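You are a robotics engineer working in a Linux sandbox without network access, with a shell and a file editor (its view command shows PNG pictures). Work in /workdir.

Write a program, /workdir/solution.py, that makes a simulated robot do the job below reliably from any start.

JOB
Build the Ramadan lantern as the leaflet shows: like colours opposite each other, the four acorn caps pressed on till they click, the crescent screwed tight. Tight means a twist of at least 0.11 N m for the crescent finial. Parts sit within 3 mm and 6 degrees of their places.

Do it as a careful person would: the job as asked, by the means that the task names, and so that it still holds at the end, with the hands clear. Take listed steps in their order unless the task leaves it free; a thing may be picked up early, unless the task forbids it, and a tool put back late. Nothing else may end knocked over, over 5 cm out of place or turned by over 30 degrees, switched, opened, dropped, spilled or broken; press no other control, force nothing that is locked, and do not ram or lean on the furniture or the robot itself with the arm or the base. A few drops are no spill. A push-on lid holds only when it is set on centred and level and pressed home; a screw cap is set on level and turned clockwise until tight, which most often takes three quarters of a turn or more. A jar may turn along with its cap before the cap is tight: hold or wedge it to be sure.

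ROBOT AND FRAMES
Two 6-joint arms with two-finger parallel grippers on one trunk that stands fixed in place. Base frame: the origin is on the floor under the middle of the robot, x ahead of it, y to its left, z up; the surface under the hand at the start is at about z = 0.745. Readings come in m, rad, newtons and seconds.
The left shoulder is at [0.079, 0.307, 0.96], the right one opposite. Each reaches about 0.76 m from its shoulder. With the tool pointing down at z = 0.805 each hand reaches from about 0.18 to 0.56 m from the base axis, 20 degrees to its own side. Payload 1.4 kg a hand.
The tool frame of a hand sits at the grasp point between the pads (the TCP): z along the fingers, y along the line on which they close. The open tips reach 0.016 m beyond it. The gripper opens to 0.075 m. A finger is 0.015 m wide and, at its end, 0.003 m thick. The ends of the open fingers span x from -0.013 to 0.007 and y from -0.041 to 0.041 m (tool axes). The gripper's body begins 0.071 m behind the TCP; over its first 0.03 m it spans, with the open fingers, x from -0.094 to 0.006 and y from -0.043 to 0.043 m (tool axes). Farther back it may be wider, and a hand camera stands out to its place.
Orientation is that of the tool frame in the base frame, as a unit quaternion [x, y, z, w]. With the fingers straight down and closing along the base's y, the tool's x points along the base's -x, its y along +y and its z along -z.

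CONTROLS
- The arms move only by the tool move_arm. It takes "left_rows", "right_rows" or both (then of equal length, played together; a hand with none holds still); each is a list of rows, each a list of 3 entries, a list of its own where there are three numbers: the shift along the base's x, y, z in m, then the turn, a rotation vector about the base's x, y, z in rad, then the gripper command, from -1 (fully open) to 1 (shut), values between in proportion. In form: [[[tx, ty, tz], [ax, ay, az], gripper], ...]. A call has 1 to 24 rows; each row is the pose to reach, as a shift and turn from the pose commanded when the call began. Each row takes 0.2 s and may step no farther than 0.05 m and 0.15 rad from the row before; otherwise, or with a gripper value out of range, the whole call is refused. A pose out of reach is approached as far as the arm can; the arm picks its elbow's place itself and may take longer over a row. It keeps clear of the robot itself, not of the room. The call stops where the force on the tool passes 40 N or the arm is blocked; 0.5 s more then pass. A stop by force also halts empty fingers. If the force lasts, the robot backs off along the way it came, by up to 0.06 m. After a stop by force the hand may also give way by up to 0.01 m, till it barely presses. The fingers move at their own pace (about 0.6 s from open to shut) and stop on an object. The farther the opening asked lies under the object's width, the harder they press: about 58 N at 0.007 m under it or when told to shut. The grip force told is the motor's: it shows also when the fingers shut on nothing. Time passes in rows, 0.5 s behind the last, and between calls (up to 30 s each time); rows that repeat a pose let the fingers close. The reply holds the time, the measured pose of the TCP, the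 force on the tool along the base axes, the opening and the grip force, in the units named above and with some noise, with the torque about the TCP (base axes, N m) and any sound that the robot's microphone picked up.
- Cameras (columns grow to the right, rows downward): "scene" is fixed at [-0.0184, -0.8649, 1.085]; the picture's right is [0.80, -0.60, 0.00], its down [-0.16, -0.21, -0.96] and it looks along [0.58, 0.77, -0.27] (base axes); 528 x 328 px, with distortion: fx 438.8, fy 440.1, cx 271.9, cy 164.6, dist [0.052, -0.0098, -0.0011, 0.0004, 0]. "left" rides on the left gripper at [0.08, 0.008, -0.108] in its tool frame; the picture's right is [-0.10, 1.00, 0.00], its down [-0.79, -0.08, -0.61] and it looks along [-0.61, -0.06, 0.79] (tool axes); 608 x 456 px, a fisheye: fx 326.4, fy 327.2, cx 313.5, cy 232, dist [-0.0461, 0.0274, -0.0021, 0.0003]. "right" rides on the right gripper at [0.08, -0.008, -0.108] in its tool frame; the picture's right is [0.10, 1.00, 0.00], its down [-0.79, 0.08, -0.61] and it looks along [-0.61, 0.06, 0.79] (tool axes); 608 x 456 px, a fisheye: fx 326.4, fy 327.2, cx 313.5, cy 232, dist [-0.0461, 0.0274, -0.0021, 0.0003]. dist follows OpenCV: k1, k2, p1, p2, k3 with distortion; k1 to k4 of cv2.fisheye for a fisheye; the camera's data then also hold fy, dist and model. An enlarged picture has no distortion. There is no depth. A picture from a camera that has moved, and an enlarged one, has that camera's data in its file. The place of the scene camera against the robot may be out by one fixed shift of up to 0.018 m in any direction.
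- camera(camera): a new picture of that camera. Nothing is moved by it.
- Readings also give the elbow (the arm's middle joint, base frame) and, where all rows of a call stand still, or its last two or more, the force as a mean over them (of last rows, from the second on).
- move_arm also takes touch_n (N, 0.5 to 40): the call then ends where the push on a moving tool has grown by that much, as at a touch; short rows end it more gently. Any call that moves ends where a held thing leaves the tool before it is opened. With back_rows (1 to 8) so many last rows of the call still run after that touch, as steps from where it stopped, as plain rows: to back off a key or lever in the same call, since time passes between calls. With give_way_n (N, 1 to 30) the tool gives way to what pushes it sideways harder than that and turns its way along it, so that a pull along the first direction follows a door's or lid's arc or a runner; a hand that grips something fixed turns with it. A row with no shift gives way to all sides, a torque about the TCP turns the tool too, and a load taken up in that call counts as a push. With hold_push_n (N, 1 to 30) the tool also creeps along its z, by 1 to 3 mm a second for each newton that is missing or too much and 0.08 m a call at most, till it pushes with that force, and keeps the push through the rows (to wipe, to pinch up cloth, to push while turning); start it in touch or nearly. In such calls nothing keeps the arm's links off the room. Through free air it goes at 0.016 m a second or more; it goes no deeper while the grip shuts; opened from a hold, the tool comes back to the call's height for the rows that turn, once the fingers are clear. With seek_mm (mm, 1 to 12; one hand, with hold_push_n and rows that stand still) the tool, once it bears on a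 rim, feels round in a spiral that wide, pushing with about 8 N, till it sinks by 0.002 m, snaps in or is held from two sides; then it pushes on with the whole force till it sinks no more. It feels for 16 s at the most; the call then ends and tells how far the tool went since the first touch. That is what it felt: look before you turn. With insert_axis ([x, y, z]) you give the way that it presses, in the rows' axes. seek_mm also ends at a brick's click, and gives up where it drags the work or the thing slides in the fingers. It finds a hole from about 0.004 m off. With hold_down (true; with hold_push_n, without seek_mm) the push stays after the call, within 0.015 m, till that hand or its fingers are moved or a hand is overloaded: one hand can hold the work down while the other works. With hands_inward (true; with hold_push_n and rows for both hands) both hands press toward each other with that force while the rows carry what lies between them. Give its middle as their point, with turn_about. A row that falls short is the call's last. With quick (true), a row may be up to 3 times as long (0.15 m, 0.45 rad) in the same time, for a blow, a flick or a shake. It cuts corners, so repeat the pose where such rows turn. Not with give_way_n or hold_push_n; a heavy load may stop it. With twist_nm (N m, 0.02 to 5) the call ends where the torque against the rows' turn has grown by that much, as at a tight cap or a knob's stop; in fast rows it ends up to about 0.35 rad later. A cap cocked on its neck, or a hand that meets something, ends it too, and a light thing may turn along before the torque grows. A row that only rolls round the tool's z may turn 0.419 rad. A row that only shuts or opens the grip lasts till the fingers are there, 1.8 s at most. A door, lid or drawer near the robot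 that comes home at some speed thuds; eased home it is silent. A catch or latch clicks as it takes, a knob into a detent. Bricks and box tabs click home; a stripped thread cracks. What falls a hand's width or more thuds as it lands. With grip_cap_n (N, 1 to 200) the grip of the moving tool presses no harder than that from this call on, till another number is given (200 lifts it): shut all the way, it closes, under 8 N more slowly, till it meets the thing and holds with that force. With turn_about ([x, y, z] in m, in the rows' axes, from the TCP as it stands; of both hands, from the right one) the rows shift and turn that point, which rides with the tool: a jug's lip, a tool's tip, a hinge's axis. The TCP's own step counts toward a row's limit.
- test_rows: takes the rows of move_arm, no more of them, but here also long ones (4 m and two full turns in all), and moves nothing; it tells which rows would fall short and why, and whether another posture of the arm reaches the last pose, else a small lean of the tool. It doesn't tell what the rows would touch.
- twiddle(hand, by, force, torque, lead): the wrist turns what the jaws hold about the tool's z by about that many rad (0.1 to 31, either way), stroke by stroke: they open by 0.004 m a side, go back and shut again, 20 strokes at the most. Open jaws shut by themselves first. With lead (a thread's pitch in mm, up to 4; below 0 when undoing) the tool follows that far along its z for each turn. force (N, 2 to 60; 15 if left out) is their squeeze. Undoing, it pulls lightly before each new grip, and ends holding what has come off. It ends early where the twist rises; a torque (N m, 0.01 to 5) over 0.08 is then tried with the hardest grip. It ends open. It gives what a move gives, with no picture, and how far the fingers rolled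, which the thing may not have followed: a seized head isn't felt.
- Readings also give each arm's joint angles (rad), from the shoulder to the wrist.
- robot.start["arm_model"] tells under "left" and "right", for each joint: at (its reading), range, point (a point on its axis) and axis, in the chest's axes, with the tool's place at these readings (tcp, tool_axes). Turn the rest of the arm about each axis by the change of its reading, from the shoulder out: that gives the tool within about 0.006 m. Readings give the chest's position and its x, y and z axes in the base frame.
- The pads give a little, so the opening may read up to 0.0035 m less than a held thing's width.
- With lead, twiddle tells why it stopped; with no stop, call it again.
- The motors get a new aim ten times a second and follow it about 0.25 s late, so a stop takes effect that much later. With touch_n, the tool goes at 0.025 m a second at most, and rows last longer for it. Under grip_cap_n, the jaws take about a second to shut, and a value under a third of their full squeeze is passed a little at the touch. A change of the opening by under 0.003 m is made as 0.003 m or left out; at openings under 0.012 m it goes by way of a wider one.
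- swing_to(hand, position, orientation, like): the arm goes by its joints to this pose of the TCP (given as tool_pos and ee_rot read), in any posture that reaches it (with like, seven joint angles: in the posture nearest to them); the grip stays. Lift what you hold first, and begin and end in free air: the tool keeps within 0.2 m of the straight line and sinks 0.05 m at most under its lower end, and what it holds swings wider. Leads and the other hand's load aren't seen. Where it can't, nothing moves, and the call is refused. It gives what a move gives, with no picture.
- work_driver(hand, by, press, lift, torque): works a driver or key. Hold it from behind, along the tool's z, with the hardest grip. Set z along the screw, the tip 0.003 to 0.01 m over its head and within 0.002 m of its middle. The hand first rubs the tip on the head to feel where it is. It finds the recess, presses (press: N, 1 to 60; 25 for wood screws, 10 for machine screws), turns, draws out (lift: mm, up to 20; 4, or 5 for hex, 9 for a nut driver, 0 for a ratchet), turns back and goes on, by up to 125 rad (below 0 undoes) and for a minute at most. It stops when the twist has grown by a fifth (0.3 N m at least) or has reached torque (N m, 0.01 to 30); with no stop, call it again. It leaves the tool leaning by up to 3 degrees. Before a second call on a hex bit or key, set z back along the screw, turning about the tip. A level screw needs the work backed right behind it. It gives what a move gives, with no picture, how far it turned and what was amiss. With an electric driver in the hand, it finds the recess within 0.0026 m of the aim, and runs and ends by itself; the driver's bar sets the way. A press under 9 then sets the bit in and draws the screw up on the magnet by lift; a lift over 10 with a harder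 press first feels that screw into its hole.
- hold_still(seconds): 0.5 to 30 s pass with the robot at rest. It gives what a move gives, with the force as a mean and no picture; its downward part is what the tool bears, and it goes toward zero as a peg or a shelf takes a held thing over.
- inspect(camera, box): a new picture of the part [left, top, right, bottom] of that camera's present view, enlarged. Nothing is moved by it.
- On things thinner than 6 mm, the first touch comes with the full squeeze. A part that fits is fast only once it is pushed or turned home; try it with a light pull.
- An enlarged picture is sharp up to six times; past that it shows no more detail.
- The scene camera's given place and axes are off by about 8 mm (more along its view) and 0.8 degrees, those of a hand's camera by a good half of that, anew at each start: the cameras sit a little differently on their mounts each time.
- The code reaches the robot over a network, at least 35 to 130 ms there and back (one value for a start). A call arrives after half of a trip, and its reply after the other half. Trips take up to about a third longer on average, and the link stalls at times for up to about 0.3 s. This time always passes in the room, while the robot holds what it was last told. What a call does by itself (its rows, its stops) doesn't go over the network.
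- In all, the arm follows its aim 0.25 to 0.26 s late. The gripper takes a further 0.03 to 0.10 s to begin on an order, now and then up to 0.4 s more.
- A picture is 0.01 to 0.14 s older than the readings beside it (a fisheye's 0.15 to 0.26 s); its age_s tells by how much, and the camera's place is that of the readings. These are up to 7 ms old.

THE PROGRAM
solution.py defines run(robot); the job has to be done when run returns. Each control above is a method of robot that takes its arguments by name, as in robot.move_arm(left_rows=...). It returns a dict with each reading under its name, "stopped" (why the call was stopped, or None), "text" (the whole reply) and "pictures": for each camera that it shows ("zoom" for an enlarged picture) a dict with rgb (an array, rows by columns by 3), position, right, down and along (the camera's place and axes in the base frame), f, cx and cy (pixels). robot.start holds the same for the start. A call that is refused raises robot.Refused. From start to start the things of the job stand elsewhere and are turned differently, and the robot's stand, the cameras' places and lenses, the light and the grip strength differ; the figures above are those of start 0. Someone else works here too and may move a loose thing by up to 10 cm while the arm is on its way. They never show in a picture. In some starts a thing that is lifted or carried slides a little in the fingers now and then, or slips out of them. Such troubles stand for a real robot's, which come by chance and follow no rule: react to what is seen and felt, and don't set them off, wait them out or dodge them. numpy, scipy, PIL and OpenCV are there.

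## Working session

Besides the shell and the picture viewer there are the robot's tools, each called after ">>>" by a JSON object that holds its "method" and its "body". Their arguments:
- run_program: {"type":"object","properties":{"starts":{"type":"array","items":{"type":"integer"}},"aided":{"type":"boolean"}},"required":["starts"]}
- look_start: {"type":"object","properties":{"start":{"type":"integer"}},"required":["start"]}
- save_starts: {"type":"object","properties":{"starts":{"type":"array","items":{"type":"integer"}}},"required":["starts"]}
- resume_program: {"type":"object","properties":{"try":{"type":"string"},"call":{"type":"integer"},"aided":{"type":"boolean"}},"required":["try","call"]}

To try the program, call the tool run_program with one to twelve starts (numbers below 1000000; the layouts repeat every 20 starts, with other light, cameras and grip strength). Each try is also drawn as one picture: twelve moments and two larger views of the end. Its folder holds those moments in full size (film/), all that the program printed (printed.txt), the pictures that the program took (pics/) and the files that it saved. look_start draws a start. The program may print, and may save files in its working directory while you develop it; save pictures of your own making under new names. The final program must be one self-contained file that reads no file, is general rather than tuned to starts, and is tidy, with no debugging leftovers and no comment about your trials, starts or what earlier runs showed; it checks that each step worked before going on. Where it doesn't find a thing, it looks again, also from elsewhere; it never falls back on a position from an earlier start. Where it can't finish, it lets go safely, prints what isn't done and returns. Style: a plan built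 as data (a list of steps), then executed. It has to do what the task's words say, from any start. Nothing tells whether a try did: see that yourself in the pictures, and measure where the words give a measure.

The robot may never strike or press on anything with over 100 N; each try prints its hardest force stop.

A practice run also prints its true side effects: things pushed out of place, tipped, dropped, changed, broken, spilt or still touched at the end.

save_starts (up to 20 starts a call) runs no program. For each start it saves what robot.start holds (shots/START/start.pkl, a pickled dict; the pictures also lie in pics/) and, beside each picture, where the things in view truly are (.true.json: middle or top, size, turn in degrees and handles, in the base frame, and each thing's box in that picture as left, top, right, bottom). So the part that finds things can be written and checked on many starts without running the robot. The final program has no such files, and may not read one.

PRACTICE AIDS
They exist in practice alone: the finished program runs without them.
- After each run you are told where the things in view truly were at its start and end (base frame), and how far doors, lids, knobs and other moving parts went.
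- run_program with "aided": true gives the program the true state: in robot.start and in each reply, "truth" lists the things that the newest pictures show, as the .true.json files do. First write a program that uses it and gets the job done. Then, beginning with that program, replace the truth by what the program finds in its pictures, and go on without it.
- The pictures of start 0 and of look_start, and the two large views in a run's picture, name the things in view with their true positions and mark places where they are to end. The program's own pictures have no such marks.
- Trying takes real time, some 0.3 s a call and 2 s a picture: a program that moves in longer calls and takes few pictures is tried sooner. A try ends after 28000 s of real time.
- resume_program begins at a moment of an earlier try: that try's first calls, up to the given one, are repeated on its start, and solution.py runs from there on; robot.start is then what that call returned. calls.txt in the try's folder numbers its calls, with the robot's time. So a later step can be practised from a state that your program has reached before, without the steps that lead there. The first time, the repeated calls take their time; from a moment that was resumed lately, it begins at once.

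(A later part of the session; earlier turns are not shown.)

```bash
cd /workdir && cat src/55_survey.py src/57_kinds.py src/60_room.py src/70_bench.py solution.py
```

```text
# ---------------------------------------------------------------------------- finding things

WOOD, GREY, BRASS, RED, GREEN, PALE, UNSEEN = range(7)
USUAL_WOOD = np.array([4.42, 0.38, 0.47])
AREA_LOW, AREA_SIZE = np.array([0.12, -0.78]), np.array([0.72, 1.56])
TRAY_FLOOR = 5 * MM


def materials(picture):
    """Labels each pixel by its colour, which is judged against that of the table's wood."""
    features = picture.features
    woodlike = (np.abs(features - USUAL_WOOD) < (0.8, 0.22, 0.27)).all(2)
    wood = np.median(features[woodlike], axis=0) if woodlike.sum() > 3000 else USUAL_WOOD
    light, red, yellow = np.moveaxis(features - wood, 2, 0)
    hue, warmth = red - yellow, red + yellow
    tests = {RED: hue > 0.24, GREEN: (hue < -0.25) & (red < -0.45), BRASS: (hue < -0.25) & (yellow > -0.1),
             UNSEEN: (light < -0.75) | (warmth > 0.35), PALE: (red < -0.17) & (light + 0.8 * warmth > -0.22),
             GREY: warmth < -0.45}
    return np.select(list(tests.values()), list(tests), WOOD).astype(np.uint8)


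@dataclass
class Table:
    """The table's near and side edges, and its trays as (pose, half sizes)."""
    near: float = 0.2
    right: float = -0.45
    left: float = 0.45
    trays: list = field(default_factory=list)

    def holds(self, points, margin=0.0):
        x, y = points[..., 0], points[..., 1]
        return (x > self.near + margin) & (y > self.right + margin) & (y < self.left - margin)

    def floor(self, points, margin=0.0):
        """The height of what lies under the points."""
        on_tray = np.zeros(points.shape[:-1], bool)
        for pose, half in self.trays:
            on_tray |= (np.abs((points[..., :2] - pose[:2, 3]) @ pose[:2, :2]) < half + margin).all(-1)
        return TABLE_Z + TRAY_FLOOR * on_tray


class Survey:
    """Finds things by their colour and bulk in wide pictures taken from several places."""

    def __init__(self, pictures, table=None):
        self.pictures, self.table = pictures, Table()
        self.labels = [materials(picture) for picture in pictures]
        for picture, labels in zip(pictures, self.labels):
            self.blank(picture, labels, picture.gripper, picture.tool, 9)
        self.table = table or self.map_table()
        if self.table:
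            self.blank_room()

    @staticmethod
    def blank(picture, labels, shape, pose, margin):
        for _, corners in shape.blocks:
            corners = apply(pose, corners[::1 + len(corners) // 50])
            pixels = picture.project(((corners[:, None] + corners) / 2).reshape(-1, 3))
            hull = cv2.convexHull(pixels.round().astype(np.int32))
            cv2.fillConvexPoly(labels, hull, UNSEEN)
            cv2.polylines(labels, [hull], True, UNSEEN, 2 * margin + 1)

    def blank_room(self):
        corners = np.c_[rectangle(self.table.near, 1.2, self.table.right, self.table.left), np.full(4, TABLE_Z)]
        border = np.vstack([np.linspace(a, b, 40) for a, b in zip(corners, np.roll(corners, -1, 0))])
        for picture, labels in zip(self.pictures, self.labels):
            top = cv2.fillPoly(np.zeros_like(labels), [picture.project(border).round().astype(np.int32)], 1)
            labels[top == 0] = UNSEEN

    def explain(self, shape, pose):
        """Leaves a thing that is known out of what follows."""
        for picture, labels in zip(self.pictures, self.labels):
            self.blank(picture, labels, shape, pose, 2)

    def votes(self, height, cell, colours, contrary):
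        """For each cell of a grid at that height over the floor: how many views show the colours, and how many the contrary."""
        coarse = np.round(AREA_SIZE / cell / 4).astype(int)
        places = AREA_LOW + (np.moveaxis(np.indices(coarse), 0, -1) + 0.5) * 4 * cell
        points = np.dstack([places, self.table.floor(places) + height])
        size = tuple(4 * coarse[::-1])
        code = np.zeros((UNSEEN + 1, 2), np.float32)
        code[colours, 0] = code[contrary, 1] = 1
        total = 0
        for picture, labels in zip(self.pictures, self.labels):
            pixels = cv2.resize(picture.project(points).astype(np.float32), size)
            nearness = (0.7 - np.linalg.norm(points - picture.camera[:3, 3], axis=2)) / 0.25
            weight = cv2.resize(nearness.clip(0, 1).astype(np.float32), size)
            total = total + cv2.remap(code[labels], pixels, None, cv2.INTER_LINEAR) * weight[..., None]
        return total[..., 0], total[..., 1]

    def map_table(self):
        """The table with its trays; None if too little of it is in view."""
        cell = 3 * MM
        wood, grey = self.votes(2 * MM, cell, [WOOD], [GREY])
        regions, count = ndimage.label(ndimage.binary_opening(wood > grey + 0.05, iterations=2))
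        sizes = np.bincount(regions.ravel(), minlength=2)[1:] * cell ** 2
        if sizes.max() < 0.08:
            return None
        top = cv2.fillConvexPoly(np.zeros(wood.shape, np.uint8),
                                 cv2.convexHull(np.argwhere(regions == sizes.argmax() + 1)[:, ::-1].astype(np.int32)), 1)
        near = int(np.percentile(top[:, top.any(0)].argmax(0), 50))
        band = top[near + 15:near + 120]
        right, left = np.median(band.argmax(1)), band.shape[1] - np.median(band[:, ::-1].argmax(1))
        table = Table(AREA_LOW[0] + near * cell, AREA_LOW[1] + right * cell, AREA_LOW[1] + left * cell)
        regions, count = ndimage.label(ndimage.binary_opening((grey > wood) & ndimage.binary_erosion(top, iterations=6), iterations=3))
        for index in range(1, count + 1):
            cells = np.argwhere(regions == index).astype(np.float32)
            centre, size, angle = cv2.minAreaRect(cells)
            if len(cells) * cell ** 2 > 0.03 and len(cells) > 0.6 * size[0] * size[1]:
                pose = shift(*(AREA_LOW + (np.array(centre) + 0.5) * cell), TABLE_Z) @ turn(Z, angle * DEG)
                table.trays.append((pose, np.array(size) * cell / 2))
        return table

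    def find(self, kind, rests, count, least=0.3):
        """The likeliest places of a kind of thing in these resting poses, best first, as (score, pose)."""
        found = []
        for rest in rests:
            heights, inside, outside = stencil(kind.shape, rest)
            reach = np.linalg.norm(inside[:, :2], axis=1).max()
            cell = 2 * MM if reach < 0.05 else 3 * MM if reach < 0.1 else 6 * MM
            votes = [self.votes(height, cell, [kind.colour], [WOOD, GREY]) for height in heights]
            pad = int(np.linalg.norm(outside[:, :2], axis=1).max() / cell + reach / cell) + 2
            filled = np.pad([(yes - no) / (yes + no + 0.7) for yes, no in votes], ((0, 0), (pad, pad), (pad, pad)))
            hollow = np.linalg.norm(inside[:, :2], axis=1).min()
            near = ndimage.maximum_filter(filled[np.bincount(inside[:, 2].astype(int)).argmax()], 2 * int(hollow / cell) + 1)
            cells = np.argwhere(near[pad:-pad, pad:-pad] > 0.1)
            cells = cells[self.table.holds(AREA_LOW + cells * cell)] + pad
            if not len(cells):
                continue
            period = kind.period if rest[2, 2] > 0.99 else 2 * np.pi
            yaws = np.arange(0, period, min(1.5 * cell / reach, 0.2)) if period else [0.0]
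            flat, centres = filled.ravel(), np.ravel_multi_index((0, *cells.T), filled.shape)
            points = np.vstack([inside, outside])
            signs = np.r_[np.full(len(inside), 1 / len(inside)), np.full(len(outside), -0.4 / len(outside))]
            scores = np.zeros((len(yaws), len(cells)))
            for row, yaw in enumerate(yaws):
                steps = np.rint(points[:, :2] @ turn(Z, yaw)[:2, :2].T / cell).astype(int)
                offsets = (points[:, 2].astype(int) * filled.shape[1] + steps[:, 0]) * filled.shape[2] + steps[:, 1]
                scores[row] = flat[centres[:, None] + offsets] @ signs
            best = scores.max(0)
            for index in np.argsort(-best)[:400]:
                place = AREA_LOW + (cells[index] - pad + 0.5) * cell
                pose = shift(*place, self.table.floor(place)) @ turn(Z, yaws[scores[:, index].argmax()]) @ rest
                found.append((best[index], pose))
        chosen = []
        for score, pose in sorted(found, key=lambda entry: -entry[0]):
            if score > least and len(chosen) < count and all(
                    np.linalg.norm(kind.middle(pose) - kind.middle(other)) > kind.spacing for _, other in chosen):
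                chosen.append((score, pose))
        return chosen


def stencil(shape, rest):
    """Some levels through a resting shape, with points (x, y, level's number) on its surface and points beside it."""
    random = np.random.default_rng(0)
    skin = apply(rest, random.permutation(shape.skin))
    heights = np.unique((np.percentile(skin[:, 2], [7, 25, 45, 65, 88]) / (3 * MM)).round().clip(0.5)) * 3 * MM
    gaps = np.abs(skin[:, 2:] - heights)
    inside = np.c_[skin[:, :2], gaps.argmin(1)][gaps.min(1) < 3 * MM][:120]
    margin = 3 * MM + 0.01 * np.ptp(skin, axis=0).max()
    beside = random.uniform(skin[:, :2].min(0) - 4 * margin, skin[:, :2].max(0) + 4 * margin, (8000, 2))
    levels = random.integers(len(heights), size=len(beside))
    local = apply(inverse(rest), np.c_[beside, heights[levels]])
    distance = shape.distance(local)
    over = shape.hides(local, apply(inverse(rest), np.array([0, 0, -10.0])))
    return heights, inside, np.c_[beside, levels][(distance > margin) & (distance < 3 * margin) & ~over][:80]
# ---------------------------------------------------------------------------- the parts

@dataclass(eq=False)
class Kind:
    """A kind of thing. It looks the same after a turn by period about its z (0: after any turn)."""
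    name: str
    colour: int
    shape: Shape
    period: float
    count: int
    spacing: float
    rests: list

    def middle(self, pose):
        corners = self.shape.corners
        return apply(pose, (corners.min(0) + corners.max(0)) / 2)


def resting(shape, orientation):
    """The pose in which a shape, turned so, lies on the plane z = 0 around the origin."""
    corners = apply(orientation, shape.corners)
    low, high = corners.min(0), corners.max(0)
    return shift(-(low[0] + high[0]) / 2, -(low[1] + high[1]) / 2, -low[2]) @ orientation


def make_kind(name, colour, shape, period, count, spacing, *orientations):
    return Kind(name, colour, shape, period * DEG, count, spacing * MM, [resting(shape, each) for each in orientations])


UPRIGHT, LYING = np.eye(4), turn(X, 90 * DEG)
LEAFLET = Kind("leaflet", PALE, leaflet_shape(), 2 * np.pi, 1, 0.2, [UPRIGHT])
BASE = Kind("base", BRASS, base_shape(), np.pi / 2, 1, 0.1, [UPRIGHT])
HOLDER = make_kind("candle holder", BRASS, holder_shape(), 0, 1, 30, UPRIGHT)
CANDLE = make_kind("candle", PALE, candle_shape(), 0, 1, 25, UPRIGHT, LYING)
PILLAR = make_kind("pillar", BRASS, pillar_shape(), 90, 4, 16, UPRIGHT, LYING)
RED_PANE = make_kind("red pane", RED, pane_shape(), 180, 2, 40, UPRIGHT, LYING)
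GREEN_PANE = make_kind("green pane", GREEN, RED_PANE.shape, 180, 2, 40, UPRIGHT, LYING)
TOP = make_kind("top plate", BRASS, top_shape(), 90, 1, 80, UPRIGHT)
CAP = make_kind("acorn cap", BRASS, cap_shape(), 0, 4, 13, LYING, UPRIGHT)
DOME = make_kind("dome", BRASS, dome_shape(), 90, 1, 40, UPRIGHT)
CRESCENT = make_kind("crescent", BRASS, crescent_shape(), 180, 1, 25, turn(X, 100 * DEG))
LARGEST_FIRST = (LEAFLET, BASE, TOP, DOME, RED_PANE, GREEN_PANE, PILLAR, HOLDER, CANDLE, CRESCENT, CAP)
# ---------------------------------------------------------------------------- keeping clear

FAR = 30 * MM
WRIST_RADIUS = 48 * MM
ARM_STAND = Shape().slab(ring(70, 12), -220, 50)


class Obstacles:
    """What a moving hand has to keep clear of: the table top, the room beside the table, and the given bodies."""

    def __init__(self, table, bodies):
        self.table = table
        self.clouds = [apply(pose, shape.skin) for shape, pose in bodies]
        self.lows = np.array([cloud.min(0) for cloud in self.clouds]).reshape(-1, 3)
        self.highs = np.array([cloud.max(0) for cloud in self.clouds]).reshape(-1, 3)

    def within(self, low, high):
        near = np.flatnonzero(((self.highs > low) & (self.lows < high)).all(1))
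        points = np.vstack([np.zeros((0, 3))] + [self.clouds[index] for index in near])
        return points[((points > low) & (points < high)).all(1)]

    def headroom(self, body, tool):
        corners = apply(tool, body.corners)
        return (corners[:, 2] - self.table.floor(corners)).min()

    def clearance(self, body, tool):
        """The least distance, up to FAR, of a body in the tool's frame from all but the table top."""
        corners = apply(tool, body.corners)
        least = min(FAR, self.table.left + 0.015 - corners[:, 1].max(), corners[:, 1].min() - self.table.right + 0.015)
        points = apply(inverse(tool), self.within(corners.min(0) - FAR, corners.max(0) + FAR))
        for planes, ends in body.blocks if len(points) else ():
            near = points[((points > ends.min(0) - least) & (points < ends.max(0) + least)).all(1)]
            if len(near):
                least = min(least, (near @ planes[:, :3].T + planes[:, 3]).max(1).min())
        return least

    def arm_clearance(self, arm, joints):
        """The same for the wrist and the forearm."""
        elbow, pitch, wrist = (arm.model.stand @ np.array(joint_frames(joints + arm.model.errors[0])[2:5]))[:, :3, 3]
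        centres = np.array([wrist, pitch, 0.7 * pitch + 0.3 * elbow])
        least = min(FAR + WRIST_RADIUS, self.table.left + 0.015 - centres[:, 1].max(), centres[:, 1].min() - self.table.right + 0.015)
        points = self.within(centres.min(0) - FAR - WRIST_RADIUS, centres.max(0) + FAR + WRIST_RADIUS)
        if len(points):
            least = min(least, np.linalg.norm(points[:, None] - centres, axis=2).min())
        return least - WRIST_RADIUS

    def room(self, arm, body, joints):
        """The least distance of the whole hand and forearm from anything."""
        tool = arm.model.stand @ joint_frames(joints + arm.model.errors[0])[-1]
        return min(self.clearance(body, tool), self.headroom(body, tool), self.arm_clearance(arm, joints))


def rise(arm, joints, height):
    """Postures that lift the tool by that height, drawing it back where the arm would not reach."""
    tool = arm.model.tool(joints)
    inward = unit(arm.shoulder[:2, 3] - tool[:2, 3])
    heights = np.arange(0.02, height + 0.001, 0.02)
    backs = np.arange(0, 0.2, 0.01)[:, None]
    postures = arm.model.joints(shift(backs * inward[0], backs * inward[1], heights) @ tool) if len(heights) else np.zeros((1, 0, 6))
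    first = (postures[..., 2] > min(0.65, joints[2])).argmax(0)
    return np.vstack([joints, postures[first, np.arange(len(heights))].clip(JOINT_LOW + 0.02, JOINT_HIGH - 0.02)])


def find_way(arm, body, goal, obstacles):
    """Postures that lead to the goal posture, over whatever is in between; None if there is no way."""
    start = arm.command + arm.bias
    ups, downs = rise(arm, start, 0.22), rise(arm, goal, 0.22)
    ends = [obstacles.room(arm, body, joints) for joints in (start, goal)]
    for up, down in sorted(itertools.product((0, 2, 4, 6, 8, 11), repeat=2), key=sum):
        way = np.vstack([ups[:up + 1], downs[down::-1]])
        if np.isnan(way).any():
            continue
        lengths = np.r_[0, np.cumsum(np.linalg.norm(np.diff(way, axis=0) * [0.45, 0.45, 0.35, 0.25, 0.2, 0.12], axis=1))]
        marks = np.linspace(0, lengths[-1], int(lengths[-1] / 0.015) + 2)
        samples = np.stack([np.interp(marks, lengths, way[:, j]) for j in range(6)], 1)
        needed = np.minimum(np.minimum(ends[0] + 0.1 * marks, ends[1] + 0.1 * marks[::-1]) - 4 * MM, 24 * MM)
        order = np.argsort(np.abs(marks - marks.mean()))
        if all(obstacles.room(arm, body, samples[i]) > needed[i] for i in order):
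            return way[1:]
    return None
# ---------------------------------------------------------------------------- the workplace

SURVEY_VIEWS = ((0.27, 0.34, 0, 0, 0), (0.40, 0.35, 0, 10, 0), (0.46, 0.33, 70, 0, -15),
                (0.45, 0.16, 20, 15, 0), (0.36, 0.02, 45, 12, 0), (0.30, 0.16, -35, 5, 0))
SURVEY_HEIGHT = 1.0
PARKING = (0.23, 0.34, 0, 0, 0)
NARROW_GAP = 12 * MM
OPEN_HAND = gripper_shape(FULL_GAP)
GOOD_FIT = 0.42


@dataclass(eq=False)
class Thing:
    kind: Kind
    pose: np.ndarray

    @property
    def middle(self):
        return self.kind.middle(self.pose)


def high_pose(arm, x, out, inward, tilt, lean):
    """A pose high over the table, mirrored for the arm: out is toward its own side, inward the heading away from it."""
    return shift(x, -arm.side * out, SURVEY_HEIGHT) @ tool_frame(arm.side * inward * DEG, tilt * DEG, arm.side * lean * DEG)


def levelled(pose, height):
    return shift(*pose[:2, 3], height) @ turn(Z, yaw_of(pose))


def surroundings(shape, pose, margin):
    """Points that span a placed shape with a margin around it."""
    return (apply(pose, shape.corners)[:, None] + margin * np.vstack([np.eye(3), -np.eye(3)])).reshape(-1, 3)


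class Bench:
    """The robot's arms and what they know of the table."""

    def __init__(self, robot):
        self.arms = [Arm(robot, "right"), Arm(robot, "left")]
        self.table = Table()
        self.leaflet = None
        self.lantern = None      # the pose of the base
        self.built = []          # the parts in the lantern, with poses in its frame
        self.loose = []
        self.fixtures = []
        self.held = None         # the part in the hand, with its pose in the tool's frame
        self.active = None
        self.random = np.random.default_rng(0)

    # what is where

    def bodies(self, without=()):
        """The shapes and poses of all things on the table."""
        bodies = [(thing.kind.shape, thing.pose) for thing in self.loose if thing not in without]
        if self.lantern is not None and BASE not in without:
            bodies += [(BASE.shape, self.lantern)]
            bodies += [(thing.kind.shape, self.lantern @ thing.pose) for thing in self.built if thing not in without]
        return bodies

    def obstacles(self, arm, without=()):
        other = self.arms[arm is self.arms[0]]
        robot = [(OPEN_HAND, other.model.tool(other.model.joints(high_pose(other, *PARKING))))]
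        robot += [(ARM_STAND, each.model.stand) for each in self.arms]
        return Obstacles(self.table, self.bodies(without) + self.fixtures + robot)

    def hand(self, arm):
        """The shape of the hand with what it holds."""
        if self.held and arm is self.active:
            return gripper_shape(arm.width).add(self.held.kind.shape, self.held.pose)
        return gripper_shape(max(arm.gap, arm.width))

    # getting about

    def go(self, arm, pose, gap=None):
        """Takes the tool to a pose through free air; the other arm gets out of the way first."""
        if self.active not in (None, arm):
            self.park(self.active)
        self.active = arm
        if gap is not None:
            arm.gap = gap
        goal = arm.model.joints(pose)
        way = find_way(arm, self.hand(arm), goal, self.obstacles(arm)) if joint_room(goal) > 0 else None
        if way is None:
            raise Trouble(f"there is no free way for the {arm.name} hand")
        arm.travel(way)
        if np.abs(arm.command - arm.joints).max() > 0.05:
            arm.take_command()
            raise Trouble(f"the {arm.name} arm fell short")

    def park(self, arm):
        self.go(arm, high_pose(arm, *PARKING))
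        self.active = None

    def viewpoints(self, arm, target, distances, tilts, count, margin=25 * MM):
        """Postures, picked at random, from which the arm can look at the target."""
        draw = lambda low, high: self.random.uniform(low, high, 3000)
        poses = arm.viewpoint(target, draw(*distances), arm.bearing(target) + draw(-110, 110) * DEG,
                              draw(*tilts) * DEG, draw(-30, 30) * DEG, draw(10, 22) * DEG)
        obstacles, hand = self.obstacles(arm), self.hand(arm)
        postures = arm.model.joints(poses[arm.model.room(poses) > 0.1])
        free = (joints for joints in postures if abs(joints[4]) < 1.0 and obstacles.room(arm, hand, joints) > margin)
        return np.array(list(itertools.islice(free, count))).reshape(-1, 6)

    # the first look round

    def overview(self, arm):
        pictures = []
        for view in SURVEY_VIEWS:
            self.go(arm, high_pose(arm, *view), NARROW_GAP)
            pictures.append(arm.look())
        return pictures

    def take_stock(self, pictures):
        """Maps the table and finds all things on it."""
        survey = Survey(pictures)
        if survey.table is None:
            raise Trouble("the table is not in view")
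        self.table = survey.table
        self.fixtures = [(tray_shape(*half / MM), pose) for pose, half in self.table.trays]
        self.loose, self.lantern = [], None
        for kind in LARGEST_FIRST:
            for _, pose in survey.find(kind, kind.rests[:1], kind.count):
                survey.explain(LEAFLET_PROP if kind is LEAFLET else kind.shape, pose)
                if kind is LEAFLET:
                    self.fixtures.append((kind.shape, pose))
                elif kind is BASE:
                    self.lantern = levelled(pose, TABLE_Z)
                else:
                    self.loose.append(Thing(kind, pose))

    def calibrate(self, arm):
        """Looks at the base from many sides, until the arm's errors are known."""
        arm.gap = FULL_GAP
        calibration = Calibration(arm, self.lantern)
        self.fixtures.append((KEEP_OUT, self.lantern))
        postures = self.viewpoints(arm, self.lantern[:3, 3] + [0, 0, 0.03], (0.22, 0.34), (-25, 55), 120)
        agreeing = 0
        for _ in range(min(18, len(postures))):
            doubts = calibration.doubts(postures)
            best = np.argmax(np.linalg.slogdet(doubts)[1] - np.abs(postures - arm.joints).max(1))
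            self.go(arm, arm.model.tool(postures[best]))
            postures = np.delete(postures, best, 0)
            picture = arm.look(surroundings(BASE.shape, self.lantern, 15 * MM))
            fit = fit_shape(picture, BASE.shape, self.lantern, np.linalg.cholesky(doubts[best] + 4 * VIEW_NOISE))
            if fit.quality > 0.55:
                agreeing = calibration.add(picture, fit)
            if agreeing >= 10:
                break
        self.fixtures.pop()
        if agreeing < 8:
            raise Trouble(f"the {arm.name} arm's views of the base do not agree")

    def get_bearings(self):
        for arm in self.arms:
            arm.take_command()
        self.park(self.arms[1])
        pictures = {arm: self.overview(arm) for arm in self.arms}
        self.take_stock(sum(pictures.values(), []))
        if self.lantern is None:
            raise Trouble("the base is not in view")
        for arm in self.arms[::-1]:
            self.calibrate(arm)
            for picture in pictures[arm]:
                picture.place(arm.model)
        lantern = self.lantern
        self.take_stock(sum(pictures.values(), []))
        self.lantern = lantern


KEEP_OUT = Shape().slab(ring(330, 12), 0, 135)
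import sys; sys.path.insert(0,'/workdir/dev')
from dv import *
def run(robot):
    b=Bench(robot);b.get_bearings();out=[]
    print(round(b.arms[0].reply['t']),len(b.loose))
    seen={}
    for th in b.loose:
        seen[th.kind]=seen.get(th.kind,0)+1
    order=sorted(b.loose,key=lambda t:t.middle[1]);cnt={}
    for th in order:
        cnt[th.kind]=cnt.get(th.kind,0)+1
        if cnt[th.kind]>(2 if th.kind is CAP else 1): continue
        a=b.arms[int(th.middle[1]>b.lantern[1,3])];a.gap=FULL_GAP;size=np.ptp(th.kind.shape.corners,axis=0).max();pics=[]
        for tl in [(-15,5),(15,30),(40,60),(40,60)]:
            Q=b.viewpoints(a,th.middle,(.165+size*.4,.19+size*.6),tl,6,.02)
            if not len(Q): continue
            q=Q[np.abs(Q-a.joints).max(1).argmin()] if len(pics)<3 else Q[0]
            try: b.go(a,a.model.tool(q))
            except Trouble as e: print(e);continue
            pics.append(a.look(surroundings(th.kind.shape,th.pose,.008)))
        out.append((th.kind.name,th.pose,pics))
    pickle.dump((out,[(t.kind.name,t.pose) for t in b.loose],b.table,b.lantern),open('log.pkl','wb'))
```

```bash
cd /workdir && cat dev/dv.py build.py dev/mont.py
```

```text
"""dev helpers"""
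import sys; sys.path.insert(0,'/workdir/dev')
from core import *
import core, pickle, json, time, glob
np.set_printoptions(precision=3,suppress=True,linewidth=170)
def bright(rgb,g=0.7): return (255*(rgb/255.)**g).astype(np.uint8)
def draw(pic,items,k=1,others=(),crop=None,size=400):
    """items: [(shape,pose)] ; crop=True -> crop round first item"""
    allp=[pic.edges(s,p,others)[1] for s,p in items]
    im=bright(pic.rgb);o=np.zeros(2)
    if crop and len(allp[0]):
        lo,hi=allp[0].min(0),allp[0].max(0);h=int((hi-lo).max()/2*1.15+6);c=((lo+hi)/2).astype(int)
        im=cv2.getRectSubPix(im,(2*h+1,2*h+1),(float(c[0]),float(c[1])));o=c-h;k=size/(2*h+1)
    im=cv2.resize(im,None,fx=k,fy=k,interpolation=cv2.INTER_CUBIC)
    for j,uv in enumerate(allp):
        for p in uv: cv2.circle(im,tuple(np.rint(((p-o+.5)*k-.5)*16).astype(int).tolist()),10,[(0,255,255),(255,0,255),(0,255,0)][j%3],-1,cv2.LINE_AA,4)
    return im
def label(im,t):
    im=np.ascontiguousarray(im);cv2.putText(im,t,(3,14),cv2.FONT_HERSHEY_SIMPLEX,0.45,(255,255,0),1,cv2.LINE_AA);return im
def sheet(ims,cols=3,scale=1,out='/tmp/m.png'):
    ims=[cv2.resize(i,None,fx=scale,fy=scale,interpolation=cv2.INTER_AREA) for i in ims]
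    h=max(i.shape[0] for i in ims);w=max(i.shape[1] for i in ims);W=np.zeros((h*((len(ims)+cols-1)//cols),w*cols,3),np.uint8)
    for j,i in enumerate(ims): W[j//cols*h:j//cols*h+i.shape[0],j%cols*w:j%cols*w+i.shape[1]]=i
    cv2.imwrite(out,W[...,::-1])
def true_things(s):
    out={}
    for c in ('scene','left','right'):
        for t in json.load(open(f'/workdir/shots/{s%20}/pics/000_{c}.true.json'))['things']: out[(t['name'],tuple(t['centre']))]=t
    return list(out.values())
def true_pose(t): return shift(t['centre'][0],t['centre'][1],t['foot_top_z'][0])@turn(Z,t['yaw']*DEG)
class FakeRobot:
    def __init__(s,n): s.start=pickle.load(open(f'/workdir/shots/{n}/start.pkl','rb'))
class _R: pass
def load_survey(f,calibrated=True):
    L=pickle.load(open(f,'rb'));r=_R();r.start=L['start'];arms={h:Arm(r,h) for h in ('right','left')}
    if calibrated:
        for h,a in arms.items():
            c=Calibration(a,L['base'])
            for e in L['cal']:
                if e[0]==h:
                    p=Picture(e[1],a.model,e[2],e[3],e[4]);c.sightings.append((e[2],e[3],e[5],np.linalg.cholesky(np.linalg.inv(4*e[6].covariance+VIEW_NOISE)).T));last=p,Fit(p.camera@e[5],1,None,e[6].covariance)
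            c.sightings.pop();c.add(*last)
    return L,arms,[Picture(e[1],arms[e[0]].model,e[2],e[3],e[4]) for e in L['survey']]
import inspect as _insp
from scipy.spatial import cKDTree
def dims_of(make): return {k:v.default for k,v in _insp.signature(make).parameters.items()}
def refine(make,groups,free,d=None,noise=spread(.3,.3,.1,.1),root=spread(2,2,2,2),iters=4,prior=1.0,search=(0.5,0,0),verbose=True):
    """groups: list of [pose,[pictures],(others)] one physical placement each. Shared dims; per-view pose noise."""
    d=d or dims_of(make);n=len(free)
    for it in range(iters):
        sh=make(**d);P=[make(**{**d,k:d[k]+0.003}) for k in free];A=np.eye(n)/prior**2;b=np.zeros(n);keep=[]
        for g in groups:
            Ag=np.zeros((n+6,n+6));bg=np.zeros(n+6);Ag[n:,n:]=np.linalg.inv(root@root.T);fits=[]
            for p in g[1]:
                oth=g[2] if len(g)>2 else ()
                f=fit_shape(p,sh,g[0],root if it==0 else 2*noise,oth,(1,.25,0) if it==0 else search);fits.append(f)
                if f.quality<0.25: continue
                M=f.pose;pts,uv,nr,_=p.edges(sh,M,oth);pl,w=edge_peaks(p.contrasts(uv,nr,7));v=w*np.exp(-.5*(pl/1.8)**2);s=v.sum(1);r=(v*pl).sum(1)/(s+1e-9);w=s/(s+.15)/4
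                J6=p.slopes(pts,nr,M[:3,3]);Mi=inverse(M);eye=apply(Mi,p.camera[:3,3]);loc=apply(Mi,pts);Jd=[]
                E1=sh.edges(eye);E1=E1[cKDTree(E1[:,:3]).query(loc)[1]];sc=[1,1,1,.01,.01,.01]
                for s2 in P:
                    E2=s2.edges(eye);dP=E2[cKDTree(E2[:,:6]*sc).query(E1[:,:6]*sc)[1],:3]-loc;dP[np.linalg.norm(dP,axis=1)>1e-4]=0
                    Jd.append((J6[:,:3]*(dP@M[:3,:3].T)).sum(1)/0.003)
                Jf=np.c_[np.array(Jd).T.reshape(len(r),n),J6];r=r+J6@difference(M,g[0]);Jn=J6@noise
                Ann=(Jn.T*w)@Jn+np.eye(6);Anf=(Jn.T*w)@Jf
                Ag+=(Jf.T*w)@Jf-Anf.T@np.linalg.solve(Ann,Anf);bg+=Jf.T@(w*r)-Anf.T@np.linalg.solve(Ann,Jn.T@(w*r))
            K=np.linalg.solve(Ag[n:,n:],Ag[n:,:n]);k0=np.linalg.solve(Ag[n:,n:],bg[n:]);A+=Ag[:n,:n]-Ag[:n,n:]@K;b+=bg[:n]-Ag[:n,n:]@k0;keep.append((K,k0,fits))
        x=np.linalg.solve(A,b) if n else np.zeros(0);d={**d,**{k:round(float(d[k]+e),2) for k,e in zip(free,x)}}
        for g,(K,k0,_) in zip(groups,keep): g[0]=nudged(g[0],k0-K@x)
    if verbose: print({k:d[k] for k in free},'q',[np.round([f.quality for f in k[2]],2).tolist() for k in keep][:3])
    return d,[k[2] for k in keep]
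def ortho(pics,z=TABLE_Z,box=(.15,.95,-.7,.7),cell=.002):
    gx,gy=np.meshgrid(np.arange(box[1],box[0],-cell),np.arange(box[3],box[2],-cell),indexing='ij');P=np.stack([gx,gy,0*gx+z],-1);out=[]
    for p in pics:
        uv=p.project(P).astype(np.float32);im=cv2.remap(p.rgb,uv,None,cv2.INTER_LINEAR).astype(np.float32)
        Li=inverse(p.tool);h=p.gripper.hides(apply(Li,P[::4,::4].reshape(-1,3)),apply(Li,p.camera[:3,3])).reshape(P[::4,::4].shape[:2])
        h=cv2.resize(cv2.dilate(h.astype(np.uint8),np.ones((3,3))),gx.shape[::-1])>0
        im[h|~p.contains(uv)|(np.linalg.norm(P-p.camera[:3,3],axis=2)>.6)]=np.nan;out.append(im)
    import warnings
    with warnings.catch_warnings():
        warnings.simplefilter('ignore');return np.nan_to_num(np.nanmedian(out,0)).astype(np.uint8)
import glob,sys
text='\n\n'.join(open(f).read().rstrip('\n')+'\n' for f in sorted(glob.glob('/workdir/src/*.py')))
open('/workdir/dev/core.py','w').write(text)
if sys.argv[1:]==['final']: open('/workdir/solution.py','w').write(text)
import sys,glob
from PIL import Image, ImageDraw
def mont(files,out,cols=2,scale=1.0,label=True):
    ims=[Image.open(x).convert('RGB') for x in files]
    ims=[m.resize((int(m.width*scale),int(m.height*scale)),Image.LANCZOS) for m in ims]
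    w=max(m.width for m in ims);h=max(m.height for m in ims)
    W=Image.new('RGB',(w*cols,h*((len(ims)+cols-1)//cols)))
    for i,m in enumerate(ims):
        if label: ImageDraw.Draw(m).text((3,3),files[i].split('/')[-1][:-4],fill=(255,255,0))
        W.paste(m,((i%cols)*w,(i//cols)*h))
    W.save(out)
if __name__=='__main__':
    mont(sys.argv[3:],'/tmp/m.png',int(sys.argv[1]),float(sys.argv[2]))
```

>>> {"method": "run_program", "body": {"starts": [0,3,5,9,11,16]}}

```text
start 0: the program crashed; ended at 159 s after 96 calls; force stops 0; side effects: none; picture: runs/015_start0/film.png
truly, at the start (base frame, m): brass lantern base middle [0.446, -0.078, 0.805], turned -113.0 degrees; grooved pillar middle [0.349, 0.107, 0.797], turned -90.0 degrees; grooved pillar middle [0.413, 0.107, 0.797], turned -90.0 degrees; grooved pillar middle [0.477, 0.107, 0.797], turned -90.0 degrees; grooved pillar middle [0.541, 0.107, 0.797], turned -90.0 degrees; red glass pane middle [0.385, 0.307, 0.794], turned -90.0 degrees; green glass pane middle [0.385, 0.202, 0.794], turned -90.0 degrees; green glass pane middle [0.505, 0.307, 0.794], turned -90.0 degrees; red glass pane middle [0.505, 0.202, 0.794], turned -90.0 degrees; candle holder middle [0.436, -0.394, 0.759], turned 167.0 degrees; battery candle middle [0.374, -0.35, 0.781], turned 69.0 degrees; lantern top plate middle [0.487, -0.303, 0.758], turned -90.0 degrees; lantern dome middle [0.541, -0.486, 0.786], turned -128.0 degrees; acorn cap middle [0.313, -0.367, 0.757], turned 33.0 degrees; acorn cap middle [0.354, -0.397, 0.757], turned 136.0 degrees; acorn cap middle [0.611, -0.35, 0.752], turned 13.0 degrees
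truly, at the end (base frame, m): brass lantern base middle [0.446, -0.078, 0.805], turned -113.0 degrees; grooved pillar middle [0.349, 0.107, 0.797], turned -90.0 degrees; grooved pillar middle [0.413, 0.107, 0.797], turned -90.0 degrees; grooved pillar middle [0.477, 0.107, 0.797], turned -90.0 degrees; grooved pillar middle [0.541, 0.107, 0.797], turned -90.0 degrees; red glass pane middle [0.385, 0.307, 0.794], turned -90.0 degrees; green glass pane middle [0.385, 0.202, 0.794], turned -90.0 degrees; green glass pane middle [0.505, 0.307, 0.794], turned -90.0 degrees; red glass pane middle [0.505, 0.202, 0.794], turned -90.0 degrees; candle holder middle [0.436, -0.394, 0.759], turned 167.0 degrees; battery candle middle [0.374, -0.35, 0.781], turned 69.0 degrees; lantern top plate middle [0.487, -0.303, 0.758], turned -90.0 degrees; lantern dome middle [0.541, -0.486, 0.786], turned -128.0 degrees; acorn cap middle [0.313, -0.367, 0.757], turned 33.0 degrees; acorn cap middle [0.354, -0.397, 0.757], turned 136.0 degrees; acorn cap middle [0.611, -0.35, 0.752], turned 13.0 degrees
114 17
the right arm fell short
Traceback (most recent call last):
  File "solution.py", line 18, in run
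    try: b.go(a,a.model.tool(q))
         ~~~~^^^^^^^^^^^^^^^^^^^
  File "/workdir/dev/core.py", line 1187, in go
    arm.take_command()
    ~~~~~~~~~~~~~~~~^^
  File "/workdir/dev/core.py", line 664, in take_command
    self.note(self.robot.swing_to(hand=self.name, position=pose[:3, 3].tolist(),
              ~~~~~~~~~~~~~~~~~~~^^^^^^^^^^^^^^^^^^^^^^^^^^^^^^^^^^^^^^^^^^^^^^^
Refused: it found no way there; nothing moved

start 3: the program ran to its end; ended at 235 s after 154 calls; force stops 0; side effects: none; picture: runs/015_start3/film.png
truly, at the start (base frame, m): brass lantern base middle [0.403, -0.068, 0.805], turned -97.0 degrees; grooved pillar middle [0.297, 0.123, 0.797], turned -92.0 degrees; grooved pillar middle [0.361, 0.121, 0.797], turned -92.0 degrees; grooved pillar middle [0.425, 0.119, 0.797], turned -92.0 degrees; grooved pillar middle [0.489, 0.117, 0.797], turned -92.0 degrees; red glass pane middle [0.339, 0.322, 0.794], turned -92.0 degrees; green glass pane middle [0.336, 0.217, 0.794], turned -92.0 degrees; green glass pane middle [0.459, 0.318, 0.794], turned -92.0 degrees; red glass pane middle [0.456, 0.213, 0.794], turned -92.0 degrees; candle holder middle [0.347, -0.261, 0.759], turned 45.0 degrees; battery candle middle [0.397, -0.401, 0.781], turned -75.0 degrees; lantern top plate middle [0.445, -0.293, 0.758], turned -90.0 degrees; lantern dome middle [0.467, -0.46, 0.786], turned 28.0 degrees; acorn cap middle [0.295, -0.381, 0.757], turned 44.0 degrees; acorn cap middle [0.565, -0.405, 0.752], turned -8.0 degrees; acorn cap middle [0.308, -0.316, 0.757], turned -94.0 degrees
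truly, at the end (base frame, m): brass lantern base middle [0.403, -0.068, 0.805], turned -97.0 degrees; grooved pillar middle [0.297, 0.123, 0.797], turned -92.0 degrees; grooved pillar middle [0.361, 0.121, 0.797], turned -92.0 degrees; grooved pillar middle [0.425, 0.119, 0.797], turned -92.0 degrees; grooved pillar middle [0.489, 0.117, 0.797], turned -92.0 degrees; red glass pane middle [0.339, 0.322, 0.795], turned -92.0 degrees; green glass pane middle [0.336, 0.217, 0.794], turned -92.0 degrees; green glass pane middle [0.459, 0.318, 0.794], turned -92.0 degrees; red glass pane middle [0.456, 0.213, 0.794], turned -92.0 degrees; candle holder middle [0.347, -0.261, 0.759], turned 45.0 degrees; battery candle middle [0.397, -0.401, 0.781], turned -75.0 degrees; lantern top plate middle [0.445, -0.293, 0.758], turned -90.0 degrees; lantern dome middle [0.467, -0.46, 0.786], turned 28.0 degrees; acorn cap middle [0.295, -0.381, 0.757], turned 44.0 degrees; acorn cap middle [0.565, -0.405, 0.752], turned -8.0 degrees; acorn cap middle [0.308, -0.316, 0.757], turned -94.0 degrees
108 17

start 5: the program ran to its end; ended at 239 s after 152 calls; force stops 0; side effects: none; picture: runs/015_start5/film.png
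truly, at the start (base frame, m): brass lantern base middle [0.454, -0.094, 0.805], turned -100.0 degrees; grooved pillar middle [0.357, 0.119, 0.797], turned -91.0 degrees; grooved pillar middle [0.421, 0.118, 0.797], turned -91.0 degrees; grooved pillar middle [0.485, 0.117, 0.797], turned -91.0 degrees; grooved pillar middle [0.549, 0.116, 0.797], turned -91.0 degrees; red glass pane middle [0.397, 0.318, 0.794], turned -91.0 degrees; green glass pane middle [0.395, 0.213, 0.794], turned -91.0 degrees; green glass pane middle [0.517, 0.316, 0.794], turned -91.0 degrees; red glass pane middle [0.515, 0.211, 0.794], turned -91.0 degrees; candle holder middle [0.351, -0.267, 0.759], turned -86.0 degrees; battery candle middle [0.382, -0.351, 0.781], turned -41.0 degrees; lantern top plate middle [0.487, -0.287, 0.758], turned -86.0 degrees; lantern dome middle [0.516, -0.4, 0.786], turned -86.0 degrees; acorn cap middle [0.437, -0.368, 0.757], turned 127.0 degrees; acorn cap middle [0.385, -0.414, 0.757], turned -155.0 degrees; acorn cap middle [0.331, -0.472, 0.757], turned 11.0 degrees
truly, at the end (base frame, m): brass lantern base middle [0.454, -0.094, 0.805], turned -100.0 degrees; grooved pillar middle [0.357, 0.119, 0.797], turned -91.0 degrees; grooved pillar middle [0.421, 0.118, 0.797], turned -91.0 degrees; grooved pillar middle [0.485, 0.117, 0.797], turned -91.0 degrees; grooved pillar middle [0.549, 0.116, 0.797], turned -91.0 degrees; red glass pane middle [0.397, 0.318, 0.794], turned -91.0 degrees; green glass pane middle [0.395, 0.213, 0.794], turned -91.0 degrees; green glass pane middle [0.517, 0.316, 0.794], turned -91.0 degrees; red glass pane middle [0.515, 0.211, 0.794], turned -91.0 degrees; candle holder middle [0.351, -0.267, 0.759],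 turned -86.0 degrees; battery candle middle [0.382, -0.351, 0.781], turned -41.0 degrees; lantern top plate middle [0.487, -0.287, 0.758], turned -86.0 degrees; lantern dome middle [0.516, -0.4, 0.786], turned -86.0 degrees; acorn cap middle [0.437, -0.368, 0.757], turned 127.0 degrees; acorn cap middle [0.385, -0.414, 0.757], turned -155.0 degrees; acorn cap middle [0.331, -0.472, 0.757], turned 11.0 degrees
108 17

start 9: the program crashed; ended at 146 s after 96 calls; force stops 0; side effects: none; picture: runs/015_start9/film.png
truly, at the start (base frame, m): brass lantern base middle [0.446, 0.106, 0.805], turned -60.0 degrees; grooved pillar middle [0.291, 0.266, 0.797], turned -93.0 degrees; grooved pillar middle [0.355, 0.263, 0.797], turned -93.0 degrees; grooved pillar middle [0.419, 0.26, 0.797], turned -93.0 degrees; grooved pillar middle [0.483, 0.257, 0.797], turned -93.0 degrees; red glass pane middle [0.337, 0.464, 0.794], turned -93.0 degrees; green glass pane middle [0.332, 0.359, 0.794], turned -93.0 degrees; green glass pane middle [0.457, 0.458, 0.794], turned -93.0 degrees; red glass pane middle [0.451, 0.353, 0.794], turned -93.0 degrees; candle holder middle [0.31, -0.113, 0.759], turned -90.0 degrees; battery candle middle [0.347, -0.183, 0.781], turned 122.0 degrees; lantern top plate middle [0.445, -0.143, 0.758], turned -90.0 degrees; lantern dome middle [0.496, -0.278, 0.786], turned -90.0 degrees; acorn cap middle [0.285, -0.201, 0.757], turned -24.0 degrees; acorn cap middle [0.581, -0.305, 0.752], turned -62.0 degrees; acorn cap middle [0.269, -0.101, 0.757], turned 133.0 degrees
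truly, at the end (base frame, m): brass lantern base middle [0.446, 0.106, 0.805], turned -60.0 degrees; grooved pillar middle [0.291, 0.266, 0.797], turned -93.0 degrees; grooved pillar middle [0.355, 0.263, 0.797], turned -93.0 degrees; grooved pillar middle [0.419, 0.26, 0.797], turned -93.0 degrees; grooved pillar middle [0.483, 0.257, 0.797], turned -93.0 degrees; red glass pane middle [0.337, 0.464, 0.794], turned -93.0 degrees; green glass pane middle [0.332, 0.359, 0.794], turned -93.0 degrees; green glass pane middle [0.457, 0.458, 0.794], turned -93.0 degrees; red glass pane middle [0.451, 0.353, 0.794], turned -93.0 degrees; candle holder middle [0.31, -0.113, 0.759], turned -90.0 degrees; battery candle middle [0.347, -0.183, 0.781], turned 122.0 degrees; lantern top plate middle [0.445, -0.143, 0.758], turned -90.0 degrees; lantern dome middle [0.496, -0.278, 0.786], turned -90.0 degrees; acorn cap middle [0.285, -0.201, 0.757], turned -24.0 degrees; acorn cap middle [0.581, -0.305, 0.752], turned -62.0 degrees; acorn cap middle [0.269, -0.101, 0.757], turned 133.0 degrees
108 17
the right arm fell short
Traceback (most recent call last):
  File "solution.py", line 18, in run
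    try: b.go(a,a.model.tool(q))
         ~~~~^^^^^^^^^^^^^^^^^^^
  File "/workdir/dev/core.py", line 1187, in go
    arm.take_command()
    ~~~~~~~~~~~~~~~~^^
  File "/workdir/dev/core.py", line 664, in take_command
    self.note(self.robot.swing_to(hand=self.name, position=pose[:3, 3].tolist(),
              ~~~~~~~~~~~~~~~~~~~^^^^^^^^^^^^^^^^^^^^^^^^^^^^^^^^^^^^^^^^^^^^^^^
Refused: it found no way there; nothing moved

start 11: the program ran to its end; ended at 224 s after 154 calls; force stops 0; side effects: none; picture: runs/015_start11/film.png
truly, at the start (base frame, m): brass lantern base middle [0.503, 0.124, 0.805], turned -68.0 degrees; grooved pillar middle [0.4, 0.305, 0.797], turned -88.0 degrees; grooved pillar middle [0.464, 0.307, 0.797], turned -88.0 degrees; grooved pillar middle [0.528, 0.308, 0.797], turned -88.0 degrees; grooved pillar middle [0.592, 0.31, 0.797], turned -88.0 degrees; red glass pane middle [0.43, 0.506, 0.794], turned -88.0 degrees; green glass pane middle [0.433, 0.401, 0.794], turned -88.0 degrees; green glass pane middle [0.55, 0.509, 0.794], turned -88.0 degrees; red glass pane middle [0.553, 0.404, 0.794], turned -88.0 degrees; candle holder middle [0.397, -0.045, 0.759], turned 26.0 degrees; battery candle middle [0.46, -0.101, 0.781], turned 15.0 degrees; lantern top plate middle [0.559, -0.075, 0.758], turned -4.0 degrees; lantern dome middle [0.603, -0.251, 0.786], turned 30.0 degrees; acorn cap middle [0.445, -0.303, 0.757], turned 20.0 degrees; acorn cap middle [0.489, -0.24, 0.757], turned 117.0 degrees; acorn cap middle [0.398, -0.18, 0.757], turned -11.0 degrees
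truly, at the end (base frame, m): brass lantern base middle [0.503, 0.124, 0.805], turned -68.0 degrees; grooved pillar middle [0.4, 0.305, 0.797], turned -88.0 degrees; grooved pillar middle [0.464, 0.307, 0.797], turned -88.0 degrees; grooved pillar middle [0.528, 0.308, 0.797], turned -88.0 degrees; grooved pillar middle [0.592, 0.31, 0.797], turned -88.0 degrees; red glass pane middle [0.43, 0.506, 0.794], turned -88.0 degrees; green glass pane middle [0.433, 0.401, 0.794], turned -88.0 degrees; green glass pane middle [0.55, 0.509, 0.794], turned -88.0 degrees; red glass pane middle [0.553, 0.404, 0.794], turned -88.0 degrees; candle holder middle [0.397, -0.045, 0.759], turned 26.0 degrees; battery candle middle [0.46, -0.101, 0.781], turned 15.0 degrees; lantern top plate middle [0.559, -0.075, 0.758], turned -4.0 degrees; lantern dome middle [0.603, -0.251, 0.786], turned 30.0 degrees; acorn cap middle [0.445, -0.303, 0.757], turned 20.0 degrees; acorn cap middle [0.489, -0.24, 0.757], turned 117.0 degrees; acorn cap middle [0.398, -0.18, 0.757], turned -11.0 degrees
113 17

start 16: the program crashed; ended at 160 s after 107 calls; force stops 0; side effects: none; picture: runs/015_start16/film.png
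truly, at the start (base frame, m): brass lantern base middle [0.437, 0.086, 0.805], turned -92.0 degrees; grooved pillar middle [0.299, 0.257, 0.797], turned -90.0 degrees; grooved pillar middle [0.363, 0.257, 0.797], turned -90.0 degrees; grooved pillar middle [0.427, 0.257, 0.797], turned -90.0 degrees; grooved pillar middle [0.491, 0.257, 0.797], turned -90.0 degrees; red glass pane middle [0.335, 0.457, 0.794], turned -90.0 degrees; green glass pane middle [0.335, 0.352, 0.794], turned -90.0 degrees; green glass pane middle [0.455, 0.457, 0.794], turned -90.0 degrees; red glass pane middle [0.455, 0.352, 0.794], turned -90.0 degrees; candle holder middle [0.288, -0.132, 0.759], turned -83.0 degrees; battery candle middle [0.379, -0.262, 0.781], turned -94.0 degrees; lantern top plate middle [0.417, -0.139, 0.758], turned 93.0 degrees; lantern dome middle [0.384, -0.323, 0.786], turned -84.0 degrees; acorn cap middle [0.483, -0.303, 0.757], turned -138.0 degrees; acorn cap middle [0.469, -0.251, 0.757], turned 18.0 degrees; acorn cap middle [0.523, -0.285, 0.757], turned -38.0 degrees
truly, at the end (base frame, m): brass lantern base middle [0.437, 0.086, 0.805], turned -92.0 degrees; grooved pillar middle [0.299, 0.257, 0.797], turned -90.0 degrees; grooved pillar middle [0.363, 0.257, 0.797], turned -90.0 degrees; grooved pillar middle [0.427, 0.257, 0.797], turned -90.0 degrees; grooved pillar middle [0.491, 0.257, 0.797], turned -90.0 degrees; red glass pane middle [0.335, 0.457, 0.794], turned -90.0 degrees; green glass pane middle [0.335, 0.352, 0.794], turned -90.0 degrees; green glass pane middle [0.455, 0.457, 0.794], turned -90.0 degrees; red glass pane middle [0.455, 0.352, 0.794], turned -90.0 degrees; candle holder middle [0.288, -0.132, 0.759], turned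 -83.0 degrees; battery candle middle [0.379, -0.262, 0.781], turned -94.0 degrees; lantern top plate middle [0.417, -0.139, 0.758], turned 93.0 degrees; lantern dome middle [0.384, -0.323, 0.786], turned -84.0 degrees; acorn cap middle [0.483, -0.303, 0.757], turned -138.0 degrees; acorn cap middle [0.469, -0.251, 0.757], turned 18.0 degrees; acorn cap middle [0.523, -0.285, 0.757], turned -38.0 degrees
112 17
there is no free way for the right hand
there is no free way for the right hand
Traceback (most recent call last):
  File "solution.py", line 18, in run
    try: b.go(a,a.model.tool(q))
         ~~~~^^^^^^^^^^^^^^^^^^^
  File "/workdir/dev/core.py", line 1187, in go
    arm.take_command()
    ~~~~~~~~~~~~~~~~^^
  File "/workdir/dev/core.py", line 664, in take_command
    self.note(self.robot.swing_to(hand=self.name, position=pose[:3, 3].tolist(),
              ~~~~~~~~~~~~~~~~~~~^^^^^^^^^^^^^^^^^^^^^^^^^^^^^^^^^^^^^^^^^^^^^^^
Refused: it found no way there; nothing moved
```

View /workdir/start0/pics/000_scene.png

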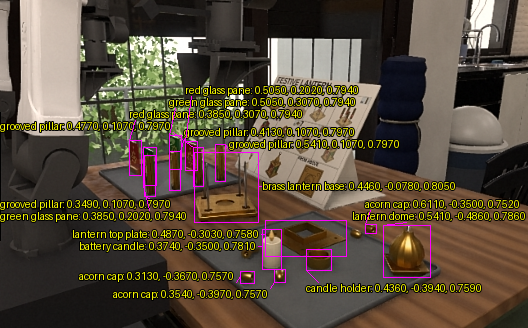

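```bash
cd /workdir && for s in 0 9 16; do echo == $s; tail -n 6 runs/015_start$s/calls.txt | cut -c1-700; done; ls runs/015_start0 runs/015_start3
```

```text
== 0
90 150.1 s inspect
91 152.4 s move_arm
92 152.4 s inspect
93 157.3 s move_arm
94 158.1 s swing_to
95 158.9 s move_arm
== 9
90 138.7 s inspect
91 140.6 s move_arm
92 140.6 s inspect
93 143.9 s move_arm
94 144.7 s swing_to
95 145.7 s move_arm
== 16
101 155.2 s inspect
102 156.8 s move_arm
103 156.9 s inspect
104 158.7 s move_arm
105 158.7 s inspect
106 160.4 s move_arm
runs/015_start0:
calls.txt
film
film.png
pics
printed.txt
solution.py

runs/015_start3:
calls.txt
film
film.png
log.pkl
pics
printed.txt
solution.py
```

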